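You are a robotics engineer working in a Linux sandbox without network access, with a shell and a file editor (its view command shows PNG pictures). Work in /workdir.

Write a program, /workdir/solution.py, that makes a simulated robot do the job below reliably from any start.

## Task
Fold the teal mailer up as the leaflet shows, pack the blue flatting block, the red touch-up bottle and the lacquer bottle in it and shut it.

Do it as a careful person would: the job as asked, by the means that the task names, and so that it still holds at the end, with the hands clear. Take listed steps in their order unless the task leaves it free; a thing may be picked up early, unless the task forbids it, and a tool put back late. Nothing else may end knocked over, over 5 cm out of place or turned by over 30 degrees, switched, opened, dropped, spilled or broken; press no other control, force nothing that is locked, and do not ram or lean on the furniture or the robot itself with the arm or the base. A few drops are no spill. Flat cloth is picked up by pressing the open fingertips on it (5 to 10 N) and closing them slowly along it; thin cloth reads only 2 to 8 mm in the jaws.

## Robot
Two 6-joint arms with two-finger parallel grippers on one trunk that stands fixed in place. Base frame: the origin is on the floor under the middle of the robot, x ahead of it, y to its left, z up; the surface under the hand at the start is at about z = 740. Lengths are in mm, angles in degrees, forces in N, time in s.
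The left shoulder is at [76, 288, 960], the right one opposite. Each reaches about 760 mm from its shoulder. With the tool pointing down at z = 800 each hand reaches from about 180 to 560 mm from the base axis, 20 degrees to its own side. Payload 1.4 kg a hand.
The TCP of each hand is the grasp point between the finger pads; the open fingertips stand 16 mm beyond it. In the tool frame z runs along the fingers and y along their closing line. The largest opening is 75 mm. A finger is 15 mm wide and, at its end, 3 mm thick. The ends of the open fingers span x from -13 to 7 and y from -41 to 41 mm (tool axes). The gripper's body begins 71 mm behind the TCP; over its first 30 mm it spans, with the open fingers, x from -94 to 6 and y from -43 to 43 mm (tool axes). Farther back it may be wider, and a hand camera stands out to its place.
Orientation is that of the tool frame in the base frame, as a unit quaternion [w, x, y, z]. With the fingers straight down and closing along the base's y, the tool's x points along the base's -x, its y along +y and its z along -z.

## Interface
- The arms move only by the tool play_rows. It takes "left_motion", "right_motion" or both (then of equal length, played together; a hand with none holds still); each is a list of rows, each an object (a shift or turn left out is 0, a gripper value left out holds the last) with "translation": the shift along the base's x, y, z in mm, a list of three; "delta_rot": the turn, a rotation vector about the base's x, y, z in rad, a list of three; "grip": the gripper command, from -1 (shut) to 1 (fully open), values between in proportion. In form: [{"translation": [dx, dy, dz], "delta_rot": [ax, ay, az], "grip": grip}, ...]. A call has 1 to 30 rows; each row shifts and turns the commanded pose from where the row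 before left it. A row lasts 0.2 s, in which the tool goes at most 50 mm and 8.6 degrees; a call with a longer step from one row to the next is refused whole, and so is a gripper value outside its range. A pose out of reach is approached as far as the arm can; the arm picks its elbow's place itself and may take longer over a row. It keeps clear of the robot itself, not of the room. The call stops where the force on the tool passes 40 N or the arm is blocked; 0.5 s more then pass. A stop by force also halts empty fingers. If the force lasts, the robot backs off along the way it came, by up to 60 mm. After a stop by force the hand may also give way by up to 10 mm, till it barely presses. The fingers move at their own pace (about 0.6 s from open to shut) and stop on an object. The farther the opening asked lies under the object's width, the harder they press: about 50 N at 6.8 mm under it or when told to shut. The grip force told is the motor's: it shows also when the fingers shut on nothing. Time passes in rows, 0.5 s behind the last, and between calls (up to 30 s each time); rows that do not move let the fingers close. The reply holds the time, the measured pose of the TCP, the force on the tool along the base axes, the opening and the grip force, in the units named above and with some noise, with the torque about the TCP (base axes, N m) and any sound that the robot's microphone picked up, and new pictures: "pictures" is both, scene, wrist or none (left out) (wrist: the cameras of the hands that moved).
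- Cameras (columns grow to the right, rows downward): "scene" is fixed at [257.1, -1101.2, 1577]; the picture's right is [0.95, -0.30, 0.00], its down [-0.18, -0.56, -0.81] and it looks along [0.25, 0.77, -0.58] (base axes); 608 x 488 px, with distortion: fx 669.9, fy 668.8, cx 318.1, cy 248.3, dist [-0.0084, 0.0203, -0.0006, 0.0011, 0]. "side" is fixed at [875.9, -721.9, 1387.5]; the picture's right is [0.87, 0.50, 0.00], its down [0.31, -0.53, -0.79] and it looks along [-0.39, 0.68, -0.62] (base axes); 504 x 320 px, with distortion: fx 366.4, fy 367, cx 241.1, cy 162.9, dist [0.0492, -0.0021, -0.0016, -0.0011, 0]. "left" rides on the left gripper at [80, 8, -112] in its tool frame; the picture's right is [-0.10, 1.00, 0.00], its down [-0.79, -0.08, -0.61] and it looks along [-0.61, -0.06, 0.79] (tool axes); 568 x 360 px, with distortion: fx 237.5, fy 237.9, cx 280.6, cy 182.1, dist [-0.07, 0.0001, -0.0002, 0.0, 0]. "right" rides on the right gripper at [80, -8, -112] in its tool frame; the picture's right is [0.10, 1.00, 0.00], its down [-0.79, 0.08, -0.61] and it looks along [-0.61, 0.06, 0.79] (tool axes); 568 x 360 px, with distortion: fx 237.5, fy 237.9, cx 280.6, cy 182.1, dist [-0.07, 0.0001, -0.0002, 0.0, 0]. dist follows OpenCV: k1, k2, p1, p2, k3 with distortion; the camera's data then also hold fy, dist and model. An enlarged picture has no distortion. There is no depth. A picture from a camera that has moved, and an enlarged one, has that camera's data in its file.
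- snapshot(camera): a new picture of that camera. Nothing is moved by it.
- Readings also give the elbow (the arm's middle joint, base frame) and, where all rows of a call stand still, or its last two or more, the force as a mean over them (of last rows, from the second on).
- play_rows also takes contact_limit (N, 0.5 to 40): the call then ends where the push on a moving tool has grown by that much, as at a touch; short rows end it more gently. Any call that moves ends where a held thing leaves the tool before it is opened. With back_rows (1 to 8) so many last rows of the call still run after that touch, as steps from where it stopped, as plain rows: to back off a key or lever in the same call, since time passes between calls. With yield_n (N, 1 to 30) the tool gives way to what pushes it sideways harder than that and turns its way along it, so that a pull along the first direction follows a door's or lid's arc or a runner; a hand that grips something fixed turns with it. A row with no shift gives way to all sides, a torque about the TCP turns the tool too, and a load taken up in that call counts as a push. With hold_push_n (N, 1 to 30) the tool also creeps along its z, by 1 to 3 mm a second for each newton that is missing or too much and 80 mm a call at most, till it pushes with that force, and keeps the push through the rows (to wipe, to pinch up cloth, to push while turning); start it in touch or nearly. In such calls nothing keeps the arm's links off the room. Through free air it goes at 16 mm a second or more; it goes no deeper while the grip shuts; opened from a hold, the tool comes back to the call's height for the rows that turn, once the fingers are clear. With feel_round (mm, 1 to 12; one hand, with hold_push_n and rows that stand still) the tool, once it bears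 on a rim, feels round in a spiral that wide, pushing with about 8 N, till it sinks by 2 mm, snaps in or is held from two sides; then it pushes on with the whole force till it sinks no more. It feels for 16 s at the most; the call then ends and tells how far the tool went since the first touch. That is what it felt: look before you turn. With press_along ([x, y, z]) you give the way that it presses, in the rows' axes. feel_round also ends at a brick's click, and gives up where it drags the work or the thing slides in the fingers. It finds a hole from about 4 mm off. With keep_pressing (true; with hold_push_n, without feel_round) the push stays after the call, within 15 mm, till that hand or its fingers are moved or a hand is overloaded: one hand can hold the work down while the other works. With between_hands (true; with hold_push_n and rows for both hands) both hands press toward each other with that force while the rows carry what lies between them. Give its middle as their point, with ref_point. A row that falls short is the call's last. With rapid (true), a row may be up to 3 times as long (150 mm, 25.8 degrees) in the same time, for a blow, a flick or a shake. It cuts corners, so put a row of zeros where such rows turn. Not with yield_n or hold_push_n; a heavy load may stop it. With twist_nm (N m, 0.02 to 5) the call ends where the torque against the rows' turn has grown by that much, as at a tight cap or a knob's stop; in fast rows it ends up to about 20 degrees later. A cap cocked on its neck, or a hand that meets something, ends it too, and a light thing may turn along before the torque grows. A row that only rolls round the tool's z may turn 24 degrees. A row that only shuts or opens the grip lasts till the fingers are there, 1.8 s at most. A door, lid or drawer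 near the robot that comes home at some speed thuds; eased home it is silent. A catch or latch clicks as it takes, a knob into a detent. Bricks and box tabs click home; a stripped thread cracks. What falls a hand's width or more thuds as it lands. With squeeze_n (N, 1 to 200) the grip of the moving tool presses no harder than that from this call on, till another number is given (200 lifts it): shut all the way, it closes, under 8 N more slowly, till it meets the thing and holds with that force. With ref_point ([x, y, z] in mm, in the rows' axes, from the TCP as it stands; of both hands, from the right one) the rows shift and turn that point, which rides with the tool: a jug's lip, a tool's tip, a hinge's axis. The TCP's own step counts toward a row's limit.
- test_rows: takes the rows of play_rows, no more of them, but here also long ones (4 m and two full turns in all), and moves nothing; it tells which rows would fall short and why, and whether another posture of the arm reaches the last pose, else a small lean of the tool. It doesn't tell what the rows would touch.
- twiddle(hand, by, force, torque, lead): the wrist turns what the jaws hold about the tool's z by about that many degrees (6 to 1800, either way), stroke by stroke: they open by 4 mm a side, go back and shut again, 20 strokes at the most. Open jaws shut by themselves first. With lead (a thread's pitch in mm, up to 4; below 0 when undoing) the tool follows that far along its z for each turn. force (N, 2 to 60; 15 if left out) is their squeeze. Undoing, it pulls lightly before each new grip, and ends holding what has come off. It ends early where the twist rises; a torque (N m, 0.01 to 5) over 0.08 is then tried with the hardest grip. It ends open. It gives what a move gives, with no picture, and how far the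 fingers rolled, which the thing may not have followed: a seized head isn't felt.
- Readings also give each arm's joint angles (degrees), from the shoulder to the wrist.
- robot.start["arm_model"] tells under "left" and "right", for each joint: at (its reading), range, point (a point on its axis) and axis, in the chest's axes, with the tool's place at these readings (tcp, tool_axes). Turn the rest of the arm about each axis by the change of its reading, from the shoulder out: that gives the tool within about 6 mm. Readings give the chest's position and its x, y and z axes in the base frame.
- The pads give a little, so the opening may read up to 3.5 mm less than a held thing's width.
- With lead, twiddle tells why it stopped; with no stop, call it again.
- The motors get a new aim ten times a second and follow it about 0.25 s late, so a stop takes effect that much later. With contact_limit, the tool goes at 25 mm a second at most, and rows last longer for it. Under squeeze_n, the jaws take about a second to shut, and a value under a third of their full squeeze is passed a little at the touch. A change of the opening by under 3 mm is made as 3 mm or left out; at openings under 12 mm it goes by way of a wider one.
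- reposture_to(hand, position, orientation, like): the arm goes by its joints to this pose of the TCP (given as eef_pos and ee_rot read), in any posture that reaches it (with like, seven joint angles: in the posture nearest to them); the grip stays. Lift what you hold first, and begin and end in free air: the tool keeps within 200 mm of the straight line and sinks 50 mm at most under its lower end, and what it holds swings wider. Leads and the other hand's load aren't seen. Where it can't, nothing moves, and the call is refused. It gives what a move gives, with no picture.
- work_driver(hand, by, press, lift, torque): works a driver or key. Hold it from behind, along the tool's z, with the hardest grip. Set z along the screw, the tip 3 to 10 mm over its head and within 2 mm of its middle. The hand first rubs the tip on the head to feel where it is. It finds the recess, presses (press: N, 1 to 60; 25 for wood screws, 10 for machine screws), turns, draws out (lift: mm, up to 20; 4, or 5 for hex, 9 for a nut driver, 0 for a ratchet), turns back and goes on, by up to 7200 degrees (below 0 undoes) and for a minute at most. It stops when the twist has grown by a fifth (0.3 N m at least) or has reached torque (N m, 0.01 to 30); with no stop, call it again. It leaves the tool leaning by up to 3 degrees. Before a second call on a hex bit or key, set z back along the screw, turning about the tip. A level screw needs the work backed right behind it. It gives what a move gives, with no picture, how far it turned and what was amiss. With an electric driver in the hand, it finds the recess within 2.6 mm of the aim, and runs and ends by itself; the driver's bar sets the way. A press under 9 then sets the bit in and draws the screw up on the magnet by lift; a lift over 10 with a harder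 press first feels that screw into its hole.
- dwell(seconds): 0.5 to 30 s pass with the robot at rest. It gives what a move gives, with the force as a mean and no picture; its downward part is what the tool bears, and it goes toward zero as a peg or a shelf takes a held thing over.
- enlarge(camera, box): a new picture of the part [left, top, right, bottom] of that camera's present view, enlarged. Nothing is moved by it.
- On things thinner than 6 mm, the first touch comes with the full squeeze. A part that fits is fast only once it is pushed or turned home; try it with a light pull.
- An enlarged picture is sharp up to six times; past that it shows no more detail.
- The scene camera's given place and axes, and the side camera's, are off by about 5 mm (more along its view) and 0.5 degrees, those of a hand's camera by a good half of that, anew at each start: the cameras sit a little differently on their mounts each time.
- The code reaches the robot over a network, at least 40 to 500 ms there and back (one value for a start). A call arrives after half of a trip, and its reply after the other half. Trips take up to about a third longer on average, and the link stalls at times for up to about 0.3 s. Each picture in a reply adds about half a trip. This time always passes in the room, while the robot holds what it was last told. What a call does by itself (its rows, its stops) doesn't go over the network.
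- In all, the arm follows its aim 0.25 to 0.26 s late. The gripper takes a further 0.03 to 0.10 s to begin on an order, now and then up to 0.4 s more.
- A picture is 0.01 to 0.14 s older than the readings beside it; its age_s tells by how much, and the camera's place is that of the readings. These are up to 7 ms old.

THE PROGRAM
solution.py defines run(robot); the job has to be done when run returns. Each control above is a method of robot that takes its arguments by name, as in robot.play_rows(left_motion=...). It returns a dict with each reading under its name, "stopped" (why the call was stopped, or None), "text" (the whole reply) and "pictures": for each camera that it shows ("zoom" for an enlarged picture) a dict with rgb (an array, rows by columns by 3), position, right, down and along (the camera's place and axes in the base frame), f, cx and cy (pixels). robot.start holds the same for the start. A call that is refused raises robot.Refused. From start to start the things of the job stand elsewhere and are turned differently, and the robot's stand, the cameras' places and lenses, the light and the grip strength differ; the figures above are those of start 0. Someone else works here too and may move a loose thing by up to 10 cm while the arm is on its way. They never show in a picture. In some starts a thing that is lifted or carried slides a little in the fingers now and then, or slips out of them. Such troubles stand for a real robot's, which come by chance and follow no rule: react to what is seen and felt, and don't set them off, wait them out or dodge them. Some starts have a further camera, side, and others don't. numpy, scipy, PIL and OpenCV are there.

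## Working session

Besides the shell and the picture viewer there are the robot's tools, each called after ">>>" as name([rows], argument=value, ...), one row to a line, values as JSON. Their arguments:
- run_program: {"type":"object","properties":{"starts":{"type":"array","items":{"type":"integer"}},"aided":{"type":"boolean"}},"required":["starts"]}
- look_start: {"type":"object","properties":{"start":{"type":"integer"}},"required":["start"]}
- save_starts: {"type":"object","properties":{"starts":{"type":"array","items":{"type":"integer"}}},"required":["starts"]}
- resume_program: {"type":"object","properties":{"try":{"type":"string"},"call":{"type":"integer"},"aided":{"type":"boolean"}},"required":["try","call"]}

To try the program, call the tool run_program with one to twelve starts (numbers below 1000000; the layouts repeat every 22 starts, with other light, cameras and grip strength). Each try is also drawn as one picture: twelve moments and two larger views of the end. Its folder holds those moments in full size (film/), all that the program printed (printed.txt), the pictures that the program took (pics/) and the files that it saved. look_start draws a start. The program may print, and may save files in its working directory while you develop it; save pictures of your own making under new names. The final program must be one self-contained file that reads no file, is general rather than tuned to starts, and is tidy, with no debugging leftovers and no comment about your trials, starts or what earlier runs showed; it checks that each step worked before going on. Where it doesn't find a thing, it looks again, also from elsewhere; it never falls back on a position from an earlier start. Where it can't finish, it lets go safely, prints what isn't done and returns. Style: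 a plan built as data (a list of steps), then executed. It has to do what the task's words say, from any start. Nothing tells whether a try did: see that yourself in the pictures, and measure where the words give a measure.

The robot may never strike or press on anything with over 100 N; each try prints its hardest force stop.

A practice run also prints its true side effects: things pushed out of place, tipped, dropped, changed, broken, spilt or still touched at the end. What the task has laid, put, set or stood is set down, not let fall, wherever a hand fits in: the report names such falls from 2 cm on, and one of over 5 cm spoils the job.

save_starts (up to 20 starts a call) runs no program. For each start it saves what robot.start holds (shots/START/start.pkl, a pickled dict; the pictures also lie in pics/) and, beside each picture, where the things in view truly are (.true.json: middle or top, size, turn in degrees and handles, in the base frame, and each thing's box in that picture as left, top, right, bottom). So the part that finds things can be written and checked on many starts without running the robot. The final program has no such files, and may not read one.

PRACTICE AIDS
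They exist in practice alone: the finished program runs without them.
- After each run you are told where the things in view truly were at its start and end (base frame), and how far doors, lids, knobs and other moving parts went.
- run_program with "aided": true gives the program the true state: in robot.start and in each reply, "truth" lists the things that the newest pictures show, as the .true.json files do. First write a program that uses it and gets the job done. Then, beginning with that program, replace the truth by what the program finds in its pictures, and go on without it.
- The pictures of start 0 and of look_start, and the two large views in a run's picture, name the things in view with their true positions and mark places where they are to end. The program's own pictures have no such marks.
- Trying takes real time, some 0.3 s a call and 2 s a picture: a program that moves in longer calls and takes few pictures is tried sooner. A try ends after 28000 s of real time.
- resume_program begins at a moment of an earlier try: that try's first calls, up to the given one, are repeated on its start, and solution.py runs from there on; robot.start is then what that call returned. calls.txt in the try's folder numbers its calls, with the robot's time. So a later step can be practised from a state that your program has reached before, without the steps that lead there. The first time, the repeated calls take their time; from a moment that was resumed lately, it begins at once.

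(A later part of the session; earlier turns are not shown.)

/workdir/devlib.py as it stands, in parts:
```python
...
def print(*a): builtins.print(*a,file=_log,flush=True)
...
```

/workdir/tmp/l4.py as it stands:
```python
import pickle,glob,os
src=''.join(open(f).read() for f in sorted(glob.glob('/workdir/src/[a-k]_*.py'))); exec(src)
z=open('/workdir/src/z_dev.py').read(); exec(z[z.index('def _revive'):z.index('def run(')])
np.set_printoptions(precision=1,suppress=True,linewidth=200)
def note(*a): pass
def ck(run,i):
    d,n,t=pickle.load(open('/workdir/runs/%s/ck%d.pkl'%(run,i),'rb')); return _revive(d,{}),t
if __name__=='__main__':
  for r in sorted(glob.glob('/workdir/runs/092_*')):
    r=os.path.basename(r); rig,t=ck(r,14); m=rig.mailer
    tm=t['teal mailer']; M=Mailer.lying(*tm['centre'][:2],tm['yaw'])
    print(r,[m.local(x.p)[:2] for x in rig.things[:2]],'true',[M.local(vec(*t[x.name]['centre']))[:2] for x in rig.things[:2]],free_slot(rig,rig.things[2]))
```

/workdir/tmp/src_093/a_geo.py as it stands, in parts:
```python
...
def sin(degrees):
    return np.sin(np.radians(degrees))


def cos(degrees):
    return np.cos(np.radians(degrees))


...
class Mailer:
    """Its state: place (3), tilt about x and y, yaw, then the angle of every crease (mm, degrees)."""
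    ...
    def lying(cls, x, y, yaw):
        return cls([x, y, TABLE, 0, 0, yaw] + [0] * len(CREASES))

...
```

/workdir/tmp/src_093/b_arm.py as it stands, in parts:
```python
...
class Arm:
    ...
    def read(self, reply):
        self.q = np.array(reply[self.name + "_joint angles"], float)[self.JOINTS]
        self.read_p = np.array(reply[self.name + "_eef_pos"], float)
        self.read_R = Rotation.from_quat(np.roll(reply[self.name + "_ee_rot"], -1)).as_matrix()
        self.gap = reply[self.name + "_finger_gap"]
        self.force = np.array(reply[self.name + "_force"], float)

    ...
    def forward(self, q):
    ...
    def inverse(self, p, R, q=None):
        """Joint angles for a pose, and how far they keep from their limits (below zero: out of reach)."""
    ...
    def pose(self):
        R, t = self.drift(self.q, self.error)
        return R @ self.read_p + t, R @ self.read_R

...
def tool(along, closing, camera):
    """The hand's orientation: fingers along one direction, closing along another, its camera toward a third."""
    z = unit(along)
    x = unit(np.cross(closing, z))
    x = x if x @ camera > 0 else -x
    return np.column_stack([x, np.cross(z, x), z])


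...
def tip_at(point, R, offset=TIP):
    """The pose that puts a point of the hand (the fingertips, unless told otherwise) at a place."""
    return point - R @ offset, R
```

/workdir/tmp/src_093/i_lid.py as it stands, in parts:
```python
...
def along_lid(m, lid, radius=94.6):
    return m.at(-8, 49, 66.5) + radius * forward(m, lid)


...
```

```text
truly, parts that move: teal mailer left lid wing turns from 90 (shut) to 0 (open) degrees: 0 at the start, 0 to 151.8 on the way, 89.1 at the end; teal mailer lid turns from 90 (shut) to 0 (open) degrees: -0 at the start, -3.7 to 91.5 on the way, 91.5 at the end; teal mailer right lid wing turns from 90 (shut) to 0 (open) degrees: 0 at the start, 0 to 157.2 on the way, 91.4 at the end; teal mailer left back ear turns from 90 (shut) to 0 (open) degrees: 0 at the start, -20.9 to 152.5 on the way, 89.4 at the end; teal mailer back wall turns from 90 (shut) to 0 (open) degrees: -0 at the start, -0.2 to 145.4 on the way, 91.2 at the end; teal mailer right back ear turns from 90 (shut) to 0 (open) degrees: 0 at the start, -20.9 to 162.4 on the way, 89.5 at the end; teal mailer tuck flap turns from 90 (shut) to 0 (open) degrees: -0 at the start, -0.1 to 127.4 on the way, 88.1 at the end; teal mailer right inner wall turns from 90 (shut) to 0 (open) degrees: -0 at the start, -0 to 111.1 on the way, 88.6 at the end

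start 57: the program ran to its end; ended at 1228 s after 644 calls; force stops 0; side effects: none; picture: runs/093_start57/film.png
truly, at the start (base frame, mm): teal mailer middle [490.0, -190.0, 741.0], turned 18.0 degrees; blue flatting block middle [388.0, -441.0, 750.0], turned 165.0 degrees; teal mailer inside top [489.0, -186.0, 743.0], turned 18.0 degrees; red touch-up bottle middle [367.0, 334.0, 760.0], turned -107.0 degrees; lacquer bottle middle [287.0, 248.0, 760.0], turned 97.0 degrees; teal mailer left lid wing middle [346.0, -68.0, 741.0], turned to 0.0 degrees (shut 90.0, open 0.0); teal mailer tuck flap middle [415.0, 36.0, 741.0], turned to -0.0 degrees (shut 90.0, open 0.0); teal mailer left inner wall middle [310.0, -249.0, 741.0], turned to -0.0 degrees (shut 90.0, open 0.0); teal mailer left wall top middle [343.0, -238.0, 741.0], turned to -0.0 degrees (shut 90.0, open 0.0); teal mailer left back ear middle [366.0, -147.0, 741.0], turned to 0.0 degrees (shut 90.0, open 0.0); teal mailer left outer wall middle [377.0, -227.0, 741.0], turned to -0.0 degrees (shut 90.0, open 0.0); teal mailer lid middle [439.0, -37.0, 741.0], turned to -0.0 degrees (shut 90.0, open 0.0); teal mailer left front ear middle [416.0, -299.0, 741.0], turned to -0.0 degrees (shut 90.0, open 0.0); teal mailer back wall middle [464.0, -112.0, 741.0], turned to -0.0 degrees (shut 90.0, open 0.0); teal mailer right lid wing middle [533.0, -6.0, 741.0], turned to 0.0 degrees (shut 90.0, open 0.0); teal mailer front wall middle [515.0, -267.0, 741.0], turned to 0.0 degrees (shut 90.0, open 0.0)
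truly, at the end (base frame, mm): teal mailer middle [390.0, -17.0, 741.0], turned -99.0 degrees; blue flatting block middle [385.0, -48.0, 753.0], turned 171.0 degrees; teal mailer inside top [394.0, -17.0, 743.0], turned -99.0 degrees; lacquer bottle middle [385.0, 12.0, 763.0], turned 144.0 degrees; teal mailer right wall top middle [378.0, -98.0, 807.0], turned to 90.0 degrees (shut 90.0, open 0.0); teal mailer right outer wall middle [378.0, -102.0, 774.0], turned to 89.6 degrees (shut 90.0, open 0.0); teal mailer right front ear middle [350.0, -94.0, 773.0], turned to 89.4 degrees (shut 90.0, open 0.0); teal mailer right inner wall middle [379.0, -95.0, 775.0], turned to 89.4 degrees (shut 90.0, open 0.0); teal mailer right lid wing middle [381.0, -91.0, 781.0], turned to 89.1 degrees (shut 90.0, open 0.0); teal mailer left wall top middle [403.0, 65.0, 806.0], turned to 93.3 degrees (shut 90.0, open 0.0); teal mailer right back ear middle [405.0, -102.0, 772.0], turned to 89.4 degrees (shut 90.0, open 0.0); teal mailer left front ear middle [375.0, 69.0, 773.0], turned to 89.4 degrees (shut 90.0, open 0.0); teal mailer left outer wall middle [403.0, 69.0, 774.0], turned to 89.6 degrees (shut 90.0, open 0.0); teal mailer left inner wall middle [402.0, 61.0, 774.0], turned to 86.1 degrees (shut 90.0, open 0.0); teal mailer left lid wing middle [403.0, 56.0, 781.0], turned to 93.2 degrees (shut 90.0, open 0.0); teal mailer left back ear middle [429.0, 61.0, 772.0], turned to 89.4 degrees (shut 90.0, open 0.0)
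truly, parts that move: teal mailer left lid wing turns from 90 (shut) to 0 (open) degrees: 0 at the start, 0 to 156.8 on the way, 93.2 at the end; teal mailer tuck flap turns from 90 (shut) to 0 (open) degrees: -0 at the start, -0 to 139.3 on the way, 88.4 at the end; teal mailer left inner wall turns from 90 (shut) to 0 (open) degrees: -0 at the start, -0.1 to 111.4 on the way, 86.1 at the end; teal mailer left wall top turns from 90 (shut) to 0 (open) degrees: -0 at the start, -0.4 to 98.2 on the way, 93.3 at the end; teal mailer left back ear turns from 90 (shut) to 0 (open) degrees: 0 at the start, -20.2 to 160.9 on the way, 89.4 at the end; teal mailer left outer wall turns from 90 (shut) to 0 (open) degrees: -0 at the start, -0.3 to 90.4 on the way, 89.6 at the end; teal mailer lid turns from 90 (shut) to 0 (open) degrees: -0 at the start, -3.8 to 91.5 on the way, 91.2 at the end; teal mailer left front ear turns from 90 (shut) to 0 (open) degrees: -0 at the start, -9.6 to 152.1 on the way, 89.4 at the end
```

```bash
cd /workdir; cat > sq <<'E'
#!/bin/bash
sed -E 's/ (front|back|LFE|LBE|RFE|RBE|LO|LT|LI|RO|RT|RI)=(8[5-9]|9[0-4])//g; s/ +/ /g; s/ 740\. -?0\. -?0\.//' | cut -c1-${1:-200}
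E
chmod +x sq; awk '/== step 17/,0' runs/093_start45/log.txt | ./sq | head -60; for s in 43 44 49 55; do echo "## $s"; grep -B2 "FAILED\|  #.*stopped\|^# .*stopped in row.*force" runs/093_start$s/log.txt | ./sq | head -8; done
```

```text
== step 17 fold the tuck flap in call 602
-- let_go [] 602
look 609 [0.71 0.72 0.55] [407.7 -0.5 -93.5] LW=89 RW=88 | true [408.0, 2.0, 741.0] y-93.0 t0 LW=89 RW=92
-- fold_tuck [] 609
pinch 2.1
[ -6. 21.2 162.1] [-0.6 -0.9 4.2]
peek 617 [411.0, 0.0, 741.0] y-91.0 t0 LW=89 lid=8 RW=92 tuck=76
look 624 [0.74 0.65] [410.5 -2. -91.7] lid=3 tuck=45 LW=89 RW=88 | true [410.0, 0.0, 741.0] y-92.0 t0 LW=89 lid=3 RW=92 tuck=44
== step 18 shut the lid call 624
-- tuck_in [] 624
[-11.2 51.6 27.7]
look 630 [0.76 0.30] [411.9 -2.1 -92.9] lid=3 tuck=45 LW=89 RW=89 | true [410.0, 0.0, 741.0] y-92.0 t0 LW=89 lid=3
lag [ 0.7 -1.1 -5. ] [-2.3 2.6 0. ] 59.1 58.4
peek 634 [410.0, 0.0, 741.0] y-92.0 t0 LW=89 lid=3 tuck=44
lag [ 0.2 -3.5 -0. ] [-2.3 2.6 0. ] 65.1 63.9
peek 636 [410.0, 0.0, 741.0] y-92.0 t0 LW=89 lid=10 RW=92 tuck=54
lag [ 1.8 0.6 -3.6] [-2.2 0.5 -0. ] 65.1 65.5
peek 638 [410.0, 0.0, 741.0] y-92.0 t0 LW=89 lid=15 RW=92 tuck=63
lag [ 1.6 2.9 -5.3] [-1.1 0.8 -2.2] 65.1 63.8
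peek 640 [410.0, 0.0, 741.0] y-92.0 t0 LW=89 lid=21 RW=92 tuck=69
lag [ 1.4 3.1 -4.7] [-0.1 2.6 -5.3] 52.8 53.1
peek 642 [410.0, 0.0, 741.0] y-92.0 t0 LW=89 lid=28 RW=92 tuck=70
lag [-0. 16.2 10.8] [ 0.7 4.4 -8.2] 50.0 49.4
peek 644 [413.0, 0.0, 741.0] y-91.0 t0 LW=89 lid=49 RW=92 tuck=70
! moved 645 blue fl [406.0 -30.0 753.0] [412.0 -33.0 753.0] 0
lag [-5. 17.1 16.5] [ 0.7 14.1 -1.7] 44.4 45.3
peek 646 [417.0, -3.0, 741.0] y-88.0 t0 LW=89 lid=61 RW=92 tuck=71
lag [-6.2 19.2 19. ] [-1.6 17. 5.7] 41.6 41.0
peek 648 [419.0, -3.0, 741.0] y-87.0 t0 LW=89 lid=70 RW=92 tuck=71
FAILED 650 [tuck_in _dev_look look] Trouble('the mailer is not where it should be') 
! moved 653 blue fl [416.0 -33.0 753.0] [429.0 -31.0 753.0] 0
! moved 653 red tou [434.0 36.0 763.0] [442.0 41.0 763.0] 0
! moved 653 lacquer [401.0 28.0 763.0] [409.0 30.0 763.0] 0
! moved 656 blue fl [431.0 -31.0 753.0] [448.0 -28.0 753.0] 0
! moved 656 red tou [443.0 42.0 763.0] [459.0 46.0 763.0] 0
! moved 656 lacquer [411.0 30.0 763.0] [426.0 33.0 763.0] 0
look 664 [0.59 0.64 0.45] [447.9 0.1 -79.3] lid=67 tuck=128 LW=89 RW=89 | true [448.0, 3.0, 741.0] y-79.0 t0 LW=89 lid=43 RW=91 tuck=44
-- tuck_in [] 664
[-8.3 52. 29.9]
look 670 [0.65 0.10] [448.3 0.3 -79.7] lid=67 tuck=128 LW=89 RW=89 | true [448.0, 3.0, 741.0] y-79.0 t0 LW=89 lid=43
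# 671 right hand out of reach, approached as far as the arm can: row 14 (row 14: joint 3, 4 at its end (1 is at the shoulder); short by 4.0 mm and 6.0 degrees)
# 672 right hand out of reach, approached as far as the arm can: row 2 (row 2: joint 4 at its end (1 is at the shoulder); short by 8.0 mm and 0.0 degrees)
# 673 right hand out of reach, approached as far as the arm can: row 3 (row 3: joint 4 at its end (1 is at the shoulder); short by 8.0 mm and 0.0 degrees)
# 674 right hand out of reach, approached as far as the arm can: row 3 (row 3: joint 4 at its end (1 is at the shoulder); short by 7.0 mm and 1.0 degrees)
# 675 right hand out of reach, approached as far as the arm can: row 1 (row 1: joint 4 at its end (1 is at the shoulder); short by 3.0 mm and 1.0 degrees)
lag [-68. 39.4 -66.7] [0. 0. 0.] 62.6 83.0
peek 676 [448.0, 3.0, 741.0] y-79.0 t0 LW=89 lid=43 tuck=44
look 678 [0.82 0.10] [448.1 0.3 -80.5] lid=44 tuck=128 LW=89 RW=89 | true [448.0, 3.0, 741.0] y-79.0 t0 LW=89 lid=43 tuck=44
# 679 right hand out of reach, approached as far as the arm can: row 2 (row 2: joint 4 at its end (1 is at the shoulder); short by 6.0 mm and 0.0 degrees)
lag [ 0.7 -8.2 -11.5] [ 0.4 -4.9 -6.9] [ 40.9 18.6 167.9 -88.3 87. -78. ]
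peek 680 [448.0, 3.0, 741.0] y-79.0 t0 LW=89 lid=43 tuck=44
# 681 right hand out of reach, approached as far as the arm can: row 2 (row 2: joint 4 at its end (1 is at the shoulder); short by 5.0 mm and 0.0 degrees)
lag [ 1.1 -14.1 -21.6] [ 0.8 -10. -14.9] [ 41.5 18.6 167.9 -87.4 88. -77.9]
peek 682 [448.0, 3.0, 741.0] y-79.0 t0 LW=89 lid=43 tuck=44
look 684 [0.84 0.10] [447.9 0.3 -80.5] lid=44 tuck=128 LW=89 RW=89 | true [448.0, 3.0, 741.0] y-79.0 t0 LW=89 lid=43 tuck=44
# 685 right hand out of reach, approached as far as the arm can: row 2 (row 2: joint 4 at its end (1 is at the shoulder); short by 5.0 mm and 0.0 degrees)
lag [ -0.3 -5.8 -11.4] [ 0.5 -9.5 -15.3] [ 41.8 18.9 168.4 -88. 88.3 -77.9]
peek 686 [448.0, 3.0, 741.0] y-79.0 t0 LW=89 lid=43 tuck=44
# 687 right hand out of reach, approached as far as the arm can: row 2 (row 2: joint 4 at its end (1 is at the shoulder); short by 6.0 mm and 0.0 degrees)
lag [ -0.1 -10.7 -22.2] [ 0.2 -8.7 -15.7] [ 42. 19.1 168.7 -88.1 88.3 -77.9]
## 43
-- turn_blank [] 86
stroke right [-190. 69. 0.] [536.8 -85.1 740. ] [613.8 -25.2 740. ] [508. 140.7 137.6]
# 91 stopped in row 9 (right hand): the force on the tool passed its limit at 40 N (the readings are from after the stop); the commanded pose is now the measured one
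## 44
! moved 619 lacquer [391.0 11.0 763.0] [379.0 12.0 763.0] 0
# 620 left hand out of reach, approached as far as the arm can: row 3 (row 3: the arm can't take that pose from this posture; short by 6.0 mm and 0.0 degrees)
# 620 stopped in row 3 (left hand): the force on the tool passed its limit at 40 N (the readings are from after the stop); the commanded pose is now the measured one
## 49
-- lift_blank [] 169
seesaw 745.6 [321. 43.6 740.3] 341.0 [ 0.3 -0.1 3.5]
# 184 stopped in row 5 (right hand): the force on the tool passed its limit at 40 N (the readings are from after the stop); the commanded pose is now the measured one
## 55
```

```bash
cd /workdir; python - <<'E'
import cv2,numpy as np
rows=[]
for run,ns in (('093_start45',(634,636,638,640,642,644)),('093_start46',None)):
    import glob,re
    if ns is None:
        L=open('/workdir/runs/%s/log.txt'%run).read().split('== step 18')[1]
        ns=[int(x) for x in re.findall(r'peek (\d+)',L)][:6]
    ims=[cv2.imread('/workdir/runs/%s/v%03d_scene.jpg'%(run,n))[20:330,150:450] for n in ns]
    rows.append(np.hstack(ims))
cv2.imwrite('/workdir/m.jpg',np.vstack(rows))
E
for d in runs/09[23]_*; do echo $(basename $d) $(awk '/== step 18/,0' $d/log.txt | grep -m8 "^peek" | sed -E 's/.*(lid=[0-9]+).*(tuck=[0-9]+).*/\1,\2/; s/peek.*tuck=/0,/; s/lid=//; s/tuck=//'); done
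```

```text
092_start25 0,47 8,57 12,67 14,86 14,96 23,108 32,119 38,128
092_start28 0,46 10,56 14,68 15,85 16,96 21,114 23,128 25,137
092_start29 2,45 10,56 13,68 14,86 13,96 19,116 18,134 22,139
092_start31 0,47 9,57 12,70 14,87 14,95 19,114 27,122 33,131
092_start32 0,46 9,56 12,68 14,86 15,96 24,113 29,122 32,131
092_start33
092_start34 0,45 9,57 13,67 16,82 17,92 27,103 37,110 43,121
092_start35
092_start36 0,49 9,60 11,71 13,89 12,98 24,109 32,121 39,130
092_start37 0,47 9,57 13,70 14,88 15,100 18,117 21,130 25,137
092_start38 0,48 8,57 11,68 13,85 14,98 23,109 33,115 40,126
092_start41 2,46 10,54 14,65 16,81 19,91 31,102 40,109 46,118
093_start39 0,49 9,59 11,70 14,86 15,95 27,104 31,119 36,130
093_start40 2,47 8,53 13,69 14,90 14,100 21,114 26,124 30,132
093_start42 0,47 10,59 12,71 14,88 14,98 27,106 33,122 37,131
093_start43 0,47 9,58 12,69 13,86 14,95 25,107 36,114 45,121
093_start44 0,47 9,57 12,71 14,88 13,95 24,109 34,116 41,126
093_start45 3,44 10,54 15,63 21,69 28,70 49,70 61,71 70,71
093_start46 0,47 10,59 12,70 13,87 14,97 21,111 27,122 32,131
093_start48 0,48 10,58 12,71 14,87 15,97 25,109 31,120 34,132
093_start49 0,48 8,56 12,69 13,89 14,101 16,117 18,130 24,137
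093_start52 0,47 10,58 12,68 14,88 15,98 25,110 30,122 31,133
093_start55 0,49 9,59 12,70 14,85 14,95 24,110 32,120 40,127
093_start57 0,46 8,53 12,65 14,83 16,94 24,112 26,124 26,136
```

View /workdir/m.jpg

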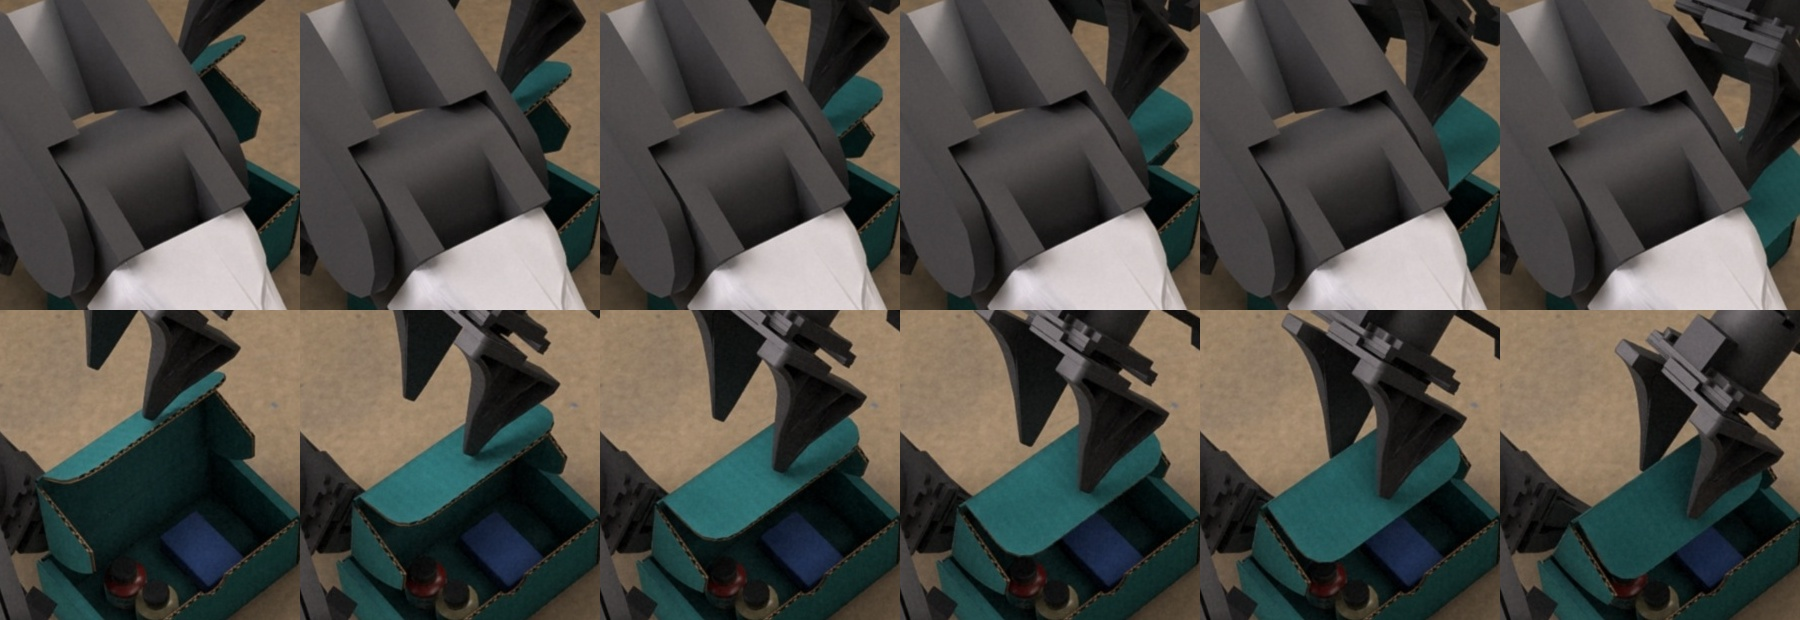

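```bash
cd /workdir; for d in runs/09[23]_*; do echo $(basename $d) $(awk '/== step 17/,/== step 18/' $d/log.txt | grep -A2 "^pinch" | ./sq | sed -E 's/peek [0-9]+//; s/[LR]W=[0-9]+//g; s/, 741.0//' | tr '\n' ' '); done; cat > tmp/l5.py <<'E'
exec(open('/workdir/tmp/l4.py').read().split("if __name__")[0])
rig,t=ck('093_start45',17); arm=rig.arms['right']; print(arm.limits.T)
for x in (385,410,430):
  m=Mailer.lying(x,-8,-92)
  for side in (23,35,45,55):
    out=[]; q=None
    for angle in (4,30,60,84,96,108,120):
        up=forward(m,angle); pose=tip_at(along_lid(m,3)+22*up,tool(-up*cos(side)-m.u*sin(side),np.cross(up,m.u),m.u))
        q,mg=arm.inverse(*pose,q); out.append('%d:%d'%(angle,mg))
    print(x,side,*out,q,pose[0]-200*pose[1][:,2])
E
python tmp/l5.py
```

```text
092_start25 pinch 2.1 [ -8.5 24.3 162.8] [-1.5 0.6 5.6] [392.0, -7.0, 742.0] y-91.0 t1 lid=5 tuck=80
092_start28 pinch 2.0 [ -8. 23.5 161.4] [-1.9 0.9 5.9] [401.0, -3.0] y-90.0 t0 lid=6 tuck=78
092_start29 pinch 2.2 [ -9.2 23.2 162.9] [-0.8 -0.9 3.4] [397.0, -14.0] y-93.0 t0 lid=6 tuck=77
092_start31 pinch 1.90 [ -6.3 26.5 164.6] [-1. -0.9 4.8] [414.0, -16.0, 742.0] y-101.0 t1 lid=5 tuck=80
092_start32 pinch 2.2 [ -8. 24.2 162.8] [-1.8 0. 4.7] [394.0, -7.0, 742.0] y-92.0 t1 lid=6 tuck=79
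092_start33
092_start34 pinch 2.0 [ -7. 22.3 162.9] [-0.5 -0.8 4.8] [386.0, -11.0] y-93.0 t0 lid=6 tuck=78
092_start35
092_start36 pinch 1.90 ! moved 597 lacquer [411.0 23.0 763.0] [414.0 21.0 766.0] 3 [ -8.2 26.2 164.4] [-0.3 0.6 5.3]
092_start37 pinch 2.2 [ -5.3 25.7 165.4] [-1.6 -0.4 7.3] [404.0, -14.0, 742.0] y-94.0 t0 lid=5 tuck=80
092_start38 pinch 2.2 [ -7.5 24.6 162.8] [-0.6 0.1 6.1] [394.0, -11.0, 743.0] y-92.0 t1 lid=5 tuck=81
092_start41 pinch 2.0 [ -7.6 24.7 163.1] [-1.6 -0.6 5.5] [388.0, -7.0, 742.0] y-91.0 t1 lid=7 tuck=78
093_start39 pinch 2.0 [ -8.9 24.8 162.5] [-1.9 0.6 5.9] [390.0, -1.0, 743.0] y-89.0 t2 lid=5 tuck=82
093_start40 pinch 2.2 [ -8.2 23.3 162.6] [-1.7 0.4 4.3] [403.0, -9.0, 742.0] y-90.0 t0 lid=5 tuck=79
093_start42 pinch 2.0 [ -5.4 25.1 164.5] [-1.2 -0.2 5.8] [415.0, -4.0, 742.0] y-89.0 t1 lid=5 tuck=80
093_start43 pinch 2.1 [ -5.2 24.5 162.5] [-1.6 -0.7 4.6] [410.0, -11.0, 743.0] y-91.0 t1 lid=5 tuck=81
093_start44 pinch 2.3 [ -6.3 27.7 162.8] [-1.2 -1.4 6.1] [425.0, -15.0, 742.0] y-99.0 t0 lid=5 tuck=80
093_start45 pinch 2.1 [ -6. 21.2 162.1] [-0.6 -0.9 4.2] [411.0, 0.0] y-91.0 t0 lid=8 tuck=76
093_start46 pinch 2.2 [ -9.7 24. 163.3] [-0.8 -0.2 6. ] [397.0, -8.0, 743.0] y-91.0 t1 lid=5 tuck=81
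093_start48 pinch 2.0 [ -6.8 26.1 163.3] [-2. 0.5 6.2] [401.0, -7.0, 742.0] y-91.0 t1 lid=5 tuck=81
093_start49 pinch 2.1 ! moved 592 blue fl [425.0 -57.0 753.0] [424.0 -53.0 755.0] 2 ! moved 592 lacquer [425.0 1.00 763.0] [427.0 5.0 765.0] 2
093_start52 pinch 2.0 [ -6.6 24. 163.6] [-2.1 -0.7 4. ] [421.0, -2.0, 742.0] y-97.0 t1 lid=5 tuck=80
093_start55 pinch 2.2 [ -6.9 27.2 163.8] [-2.7 -1.9 7.2] [402.0, -5.0, 743.0] y-91.0 t2 lid=5 tuck=81
093_start57 pinch 2.2 [ -7.1 26.3 162.4] [-0.7 0. 3.9] [420.0, -13.0, 742.0] y-100.0 t1 lid=5 tuck=80
[[-148.  -88.    2.  -88.    2. -118.]
 [ 173.  118.  175.   88.  178.  118.]]
385 23 4:29 30:65 60:42 84:7 96:-18 108:-37 120:-49 [  55.4   78.7  117.1 -137.1  117.4 -118.3] [235.2 -79.2 790.6]
385 35 4:43 30:60 60:34 84:0 96:-22 108:-38 120:-48 [  50.1   76.5  125.6 -136.9  102.  -113.8] [ 252.8 -119.3  801.5]
385 45 4:52 30:53 60:29 84:-4 96:-24 108:-38 120:-47 [  44.7   74.3  130.9 -135.9   87.7 -111.4] [ 272.7 -148.9  813.6]
385 55 4:43 30:47 60:27 84:-6 96:-24 108:-37 120:-45 [  38.6   71.4  134.6 -133.5   72.7 -110. ] [ 296.9 -174.   828. ]
410 23 4:25 30:64 60:45 84:9 96:-15 108:-33 120:-44 [  52.    78.5  114.1 -133.   114.5 -116.4] [260.2 -79.2 790.6]
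410 35 4:39 30:62 60:38 84:2 96:-18 108:-34 120:-44 [  46.7   76.   122.2 -132.7   98.9 -112.4] [ 277.8 -119.3  801.5]
410 45 4:51 30:58 60:34 84:0 96:-20 108:-34 120:-43 [  41.4   73.6  127.2 -131.6   84.7 -110.2] [ 297.7 -148.9  813.6]
410 55 4:42 30:53 60:31 84:-3 96:-20 108:-32 120:-40 [  35.7   70.6  130.5 -128.9   69.9 -109. ] [ 321.9 -174.   828. ]
430 23 4:21 30:63 60:49 84:11 96:-12 108:-30 120:-41 [  49.5   78.5  111.3 -129.6  112.4 -115. ] [280.2 -79.2 790.6]
430 35 4:36 30:61 60:41 84:5 96:-15 108:-31 120:-41 [  44.3   75.8  119.2 -129.4   96.7 -111.3] [ 297.8 -119.3  801.5]
430 45 4:48 30:60 60:37 84:1 96:-17 108:-31 120:-40 [  39.1   73.3  123.9 -128.1   82.5 -109.4] [ 317.7 -148.9  813.6]
430 55 4:41 30:53 60:35 84:0 96:-16 108:-28 120:-37 [  33.7   70.3  126.9 -125.3   67.9 -108.3] [ 341.9 -174.   828. ]
```

```bash
cd /workdir && wc -l src/*.py && cat src/i_lid.py
```

```text
   176 src/a_geo.py
   114 src/b_arm.py
   292 src/c_see.py
   220 src/d_fit.py
   136 src/e_rig.py
   302 src/f_steps.py
   249 src/g_walls.py
   114 src/h_sides.py
   170 src/i_lid.py
   301 src/j_things.py
    65 src/k_plan.py
     1 src/y_flags.py
   116 src/z_dev.py
  2256 total
def stand_by(rig, hand):
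    """Watch the box from the side, out of the other hand's way."""
    rig.move(hand, watching(rig.arms[hand], rig.mailer.at(-50 * OUTWARD[hand], 25, 70), 410, 15, 0))


def fold_wing(rig, hand):
    """The push begins low down and far out on the wing, where its own crease gives before the lid's does."""
    m, s, arm, name = rig.mailer, -OUTWARD[hand], rig.arms[hand], f"{hand} wing"
    deepest = 158 if m[name] < 60 else 166

    def along(angle):
        return s * m.u * cos(angle) - m.v * sin(angle)

    def against(angle, off=4):
        R = tool(leaning(-s * m.u + m.v * (0.1 + angle / 400), 50), m.v, UP) @ turn(UP, -25 * s)
        radius, height = (np.interp(angle, (50, 100), ends) for ends in ((46, 41), (105, 117)))
        return tip_at(m.at(74.4 * s, 49, height) + radius * along(angle) - off * along(angle + 90), R)

    p, R = against(0, 26)
    rig.move(hand, (p + 80 * s * m.u + 30 * UP - 90 * m.v, R), (p + 60 * s * m.u, R), gap=0)
    rig.move(hand, (p, R), step=15)
    settle(rig, hand, p, offset=np.zeros(3), within=3)
    sweep(rig, hand, against, lambda angle: along(angle + 90), np.linspace(25, deepest, 6), 2, 16)
    note(m.local(arm.tip()), m.local(against(deepest)[0] + against(deepest)[1] @ TIP)), peek(rig, hand, "scene")
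    rig.wait(15)
    rig.move(hand, against(130), against(95), against(55), step=10, push=NO_PUSH)
    rig.shift(hand, 60 * s * m.u + 40 * UP - 30 * m.v)
    moved(rig, 3, **{name: (93, 10)}, lid=(0, 5))
    survey(rig, hand)


def forward(m, angle):
    """The direction that is tipped so far from upright toward the box's front."""
    return UP * cos(angle) - m.v * sin(angle)


def along_lid(m, lid, radius=94.6):
    return m.at(-8, 49, 66.5) + radius * forward(m, lid)


def fold_tuck(rig):
    """Pinch the tuck flap and tip it forward, bearing down on the lid so that the box stays put."""
    m, arm = rig.mailer, rig.arms["right"]

    def holding(angle, lid, radius=22):
        up = forward(m, angle)
        return tip_at(along_lid(m, lid) + radius * up, tool(-up * cos(23) - m.u * sin(23), np.cross(up, m.u), m.u))

    lid = m["lid"]
    stand_by(rig, "left")
    rig.move("right", holding(30, lid, 110), holding(8, lid, 75), gap=50)
    rig.move("right", holding(4, lid), step=12)
    settle(rig, "right", holding(4, lid)[0], offset=np.zeros(3), within=3)
    pinch(rig, "right", what="tuck flap")
    rig.move("right", holding(8, lid + 4), step=2, push=-5 * UP)
    rig.move("right", *[holding(angle, lid + 3) for angle in range(24, 85, 12)], step=8, swing=5)
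    note(m.local(arm.tip()), arm.force), peek(rig, "scene")
    rig.wait(20)
    rig.move("right", holding(65, lid + 2), holding(48, lid), step=8, swing=6, push=NO_PUSH)
    rig.grip("right", 30)
    rig.move("right", holding(48, lid, 100), step=15)
    moved(rig, 5, tuck=(45, 8), lid=(0, 5))
    survey(rig, "right")


def spanning(m, tips):
    """The right hand's pose that puts its fingertips at two points, coming in from the side."""
    closing = unit(tips[0] - tips[1])
    return tip_at(tips.mean(0) + 10 * m.u, tool(np.cross(m.u, closing) * cos(54) - m.u * sin(54), closing, m.u), CORNER)


BEHIND_BOX = [(-170, 0, 110, -0.1), (-150, 78, 60, -0.05), (-60, 78, 35, 0.05), (-10, 70, 28, 0.14)]


def behind_box(m, u, v, w, round_by):
    return tip_at(m.at(u, v, w), tool(leaning(m.u - round_by * m.v, 50), UP + 0.1 * m.v, -m.v), CORNER)


def back_up(rig):
    """Stand the left hand's fingertips behind the back wall, so that the box cannot slide away."""
    m = rig.mailer
    rig.move("left", *[behind_box(m, *place) for place in BEHIND_BOX], gap=0)
    settle(rig, "left", m.at(-10, 62, 28), offset=CORNER)
    rig.shift("left", -12 * m.v, step=3)
    note(m.local(rig.arms["left"].tip(CORNER)))
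    moved(rig, 3)
    rig.look("right", "scene")


def astride(m, lid, tuck, near=46.0, far=59.0, off=1.5):
    """Two fingertip places: so far out on the tuck flap's outer face, and so far up the lid's, or off it."""
    return np.array([along_lid(m, lid) + near * forward(m, lid + tuck) + 1.5 * forward(m, lid + tuck - 90),
                     along_lid(m, lid, far) - off * forward(m, lid + 90)])


def span(rig, tips, push, extra):
    """Take the right hand's fingertips to two points. The soft arm lags: gives what to ask for beyond the next ones."""
    arm, (p, R) = rig.arms["right"], spanning(rig.mailer, tips)
    path = rig.line("right", [(p + extra, R)], 4, 3)
    gaps = np.linspace(arm.gap, np.linalg.norm(tips[0] - tips[1]), len(path) + 1)[1:]
    rig.play({"right": path + path[-1:] * 2}, {"right": np.r_[gaps, gaps[-1], gaps[-1]]}, {"right": -push * UP}, sliding=True)
    note("lag", (p + R @ TIP - arm.tip()) @ rig.mailer.R, extra @ rig.mailer.R, arm.gap, gaps[-1]), peek(rig, "scene")
    return limited(extra + 0.6 * (p + R @ TIP - arm.tip()), 18)


def swing_lid(rig, by, extra):
    """Carry the gripped lid round its hinge. The hand turns with it for as long as its wrist can."""
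    m, arm = rig.mailer, rig.arms["right"]
    hinge, middle, R, R_next = m.at(0, 49, 66.5), arm.tip(), arm.pose()[1], arm.pose()[1]
    for angle in np.linspace(0, by, 3)[1:]:
        roll = turn(m.u, angle)
        goal = hinge + roll @ (middle - hinge)
        if arm.inverse(*tip_at(goal, roll @ R), arm.q)[1] > 10:
            R_next = roll @ R
        rig.move("right", tip_at(goal + extra, R_next), step=4, swing=3, sliding=True)
        extra = limited(extra + 0.6 * (goal - arm.tip()), 18)
        note("lag", (goal - arm.tip()) @ m.R, extra @ m.R, arm.q), peek(rig, "scene")
    return extra


# lid and tuck angles, the fingertips' places as for astride, and the downward push
BENDING = [(8, 60, (45, 104, 24), 1.1), (11, 76, (45, 84, 18), 1.8), (12, 92, (45, 68, 13), 2.3), (16, 96, (44, 64), 2.5),
           (25, 104, (44, 64), 2.8), (33, 114, (44, 62), 3), (39, 123, (44, 60), 3.2)]
# the near fingertip's v and w, and the lid's angle under the far one
LETTING_IN = [(-48, 72, 69), (-70, 84, 78), (-70, 82, 86)]


def tuck_in(rig):
    """One finger bends the tuck flap down. Then both squeeze it right in, astride its crease, and bring the lid down."""
    if rig.mailer["lid"] > 70:
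        return
    back_up(rig)
    m, arm = rig.mailer, rig.arms["right"]
    lid, tuck = max(0, m["lid"]), m["tuck"]
    first = astride(m, lid, tuck, 44, 122, 28)
    p, R = spanning(m, first)
    rig.move("right", (p + 60 * UP + 90 * m.u - 50 * m.v, R), (p + 45 * UP + 20 * m.u, R), (p + 22 * UP, R), gap=62)
    settle(rig, "right", p + 16 * UP, offset=np.zeros(3))
    extra = (arm.aim[0] - arm.pose()[0]) * vec(1, 1, 0)
    span(rig, first, 0, extra)
    for least, bent, places, push in BENDING:
        if bent > tuck:
            extra = span(rig, astride(m, max(least, min(lid + 6, 46)), bent, *places), push, extra)
    for guess in (35, 53):
        moved(rig, 5, lid=(guess, 10), tuck=(128, 5))
        rig.look("right", "scene", tries=30)
        if rig.mailer["lid"] < 50:
            extra = swing_lid(rig, min(32, 55 - rig.mailer["lid"]), extra)
    m = rig.mailer
    for v, w, lid in LETTING_IN:
        extra = span(rig, np.array([m.at(-8, v, w), astride(m, lid, 0)[1]]), 4.5, extra)
    rig.wait(12)
    rig.move("right", raised(arm.pose(), 10), raised(arm.pose(), 70), step=15, push=NO_PUSH)
    rig.move("left", *[behind_box(m, *place) for place in BEHIND_BOX[::-1]], step=15)
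    moved(rig, 8, lid=(80, 8), tuck=(95, 6), left_wing=(90, 2), right_wing=(90, 2))
    survey(rig)


def press_lid(rig):
    """Press the lid right down near its front, and hold it there till its crease has set."""
    m = rig.mailer
    rest(rig, "left")
    press_on(rig, "right", m.on("lid", 0, 190, -CARD), tool(leaning(m.v, 8), m.v, m.u), 4, hover=40)
    rig.move("right", tip_at(m.at(0, -28, 66), rig.arms["right"].aim[1]), push=-10 * UP, step=3)
    note(m.local(rig.arms["right"].tip()), rig.arms["right"].force), peek(rig, "scene")
    rig.wait(25)
    lift_off(rig, "right", 60)
    moved(rig, 4, lid=(90, 6), tuck=(90, 2))
    survey(rig)
```

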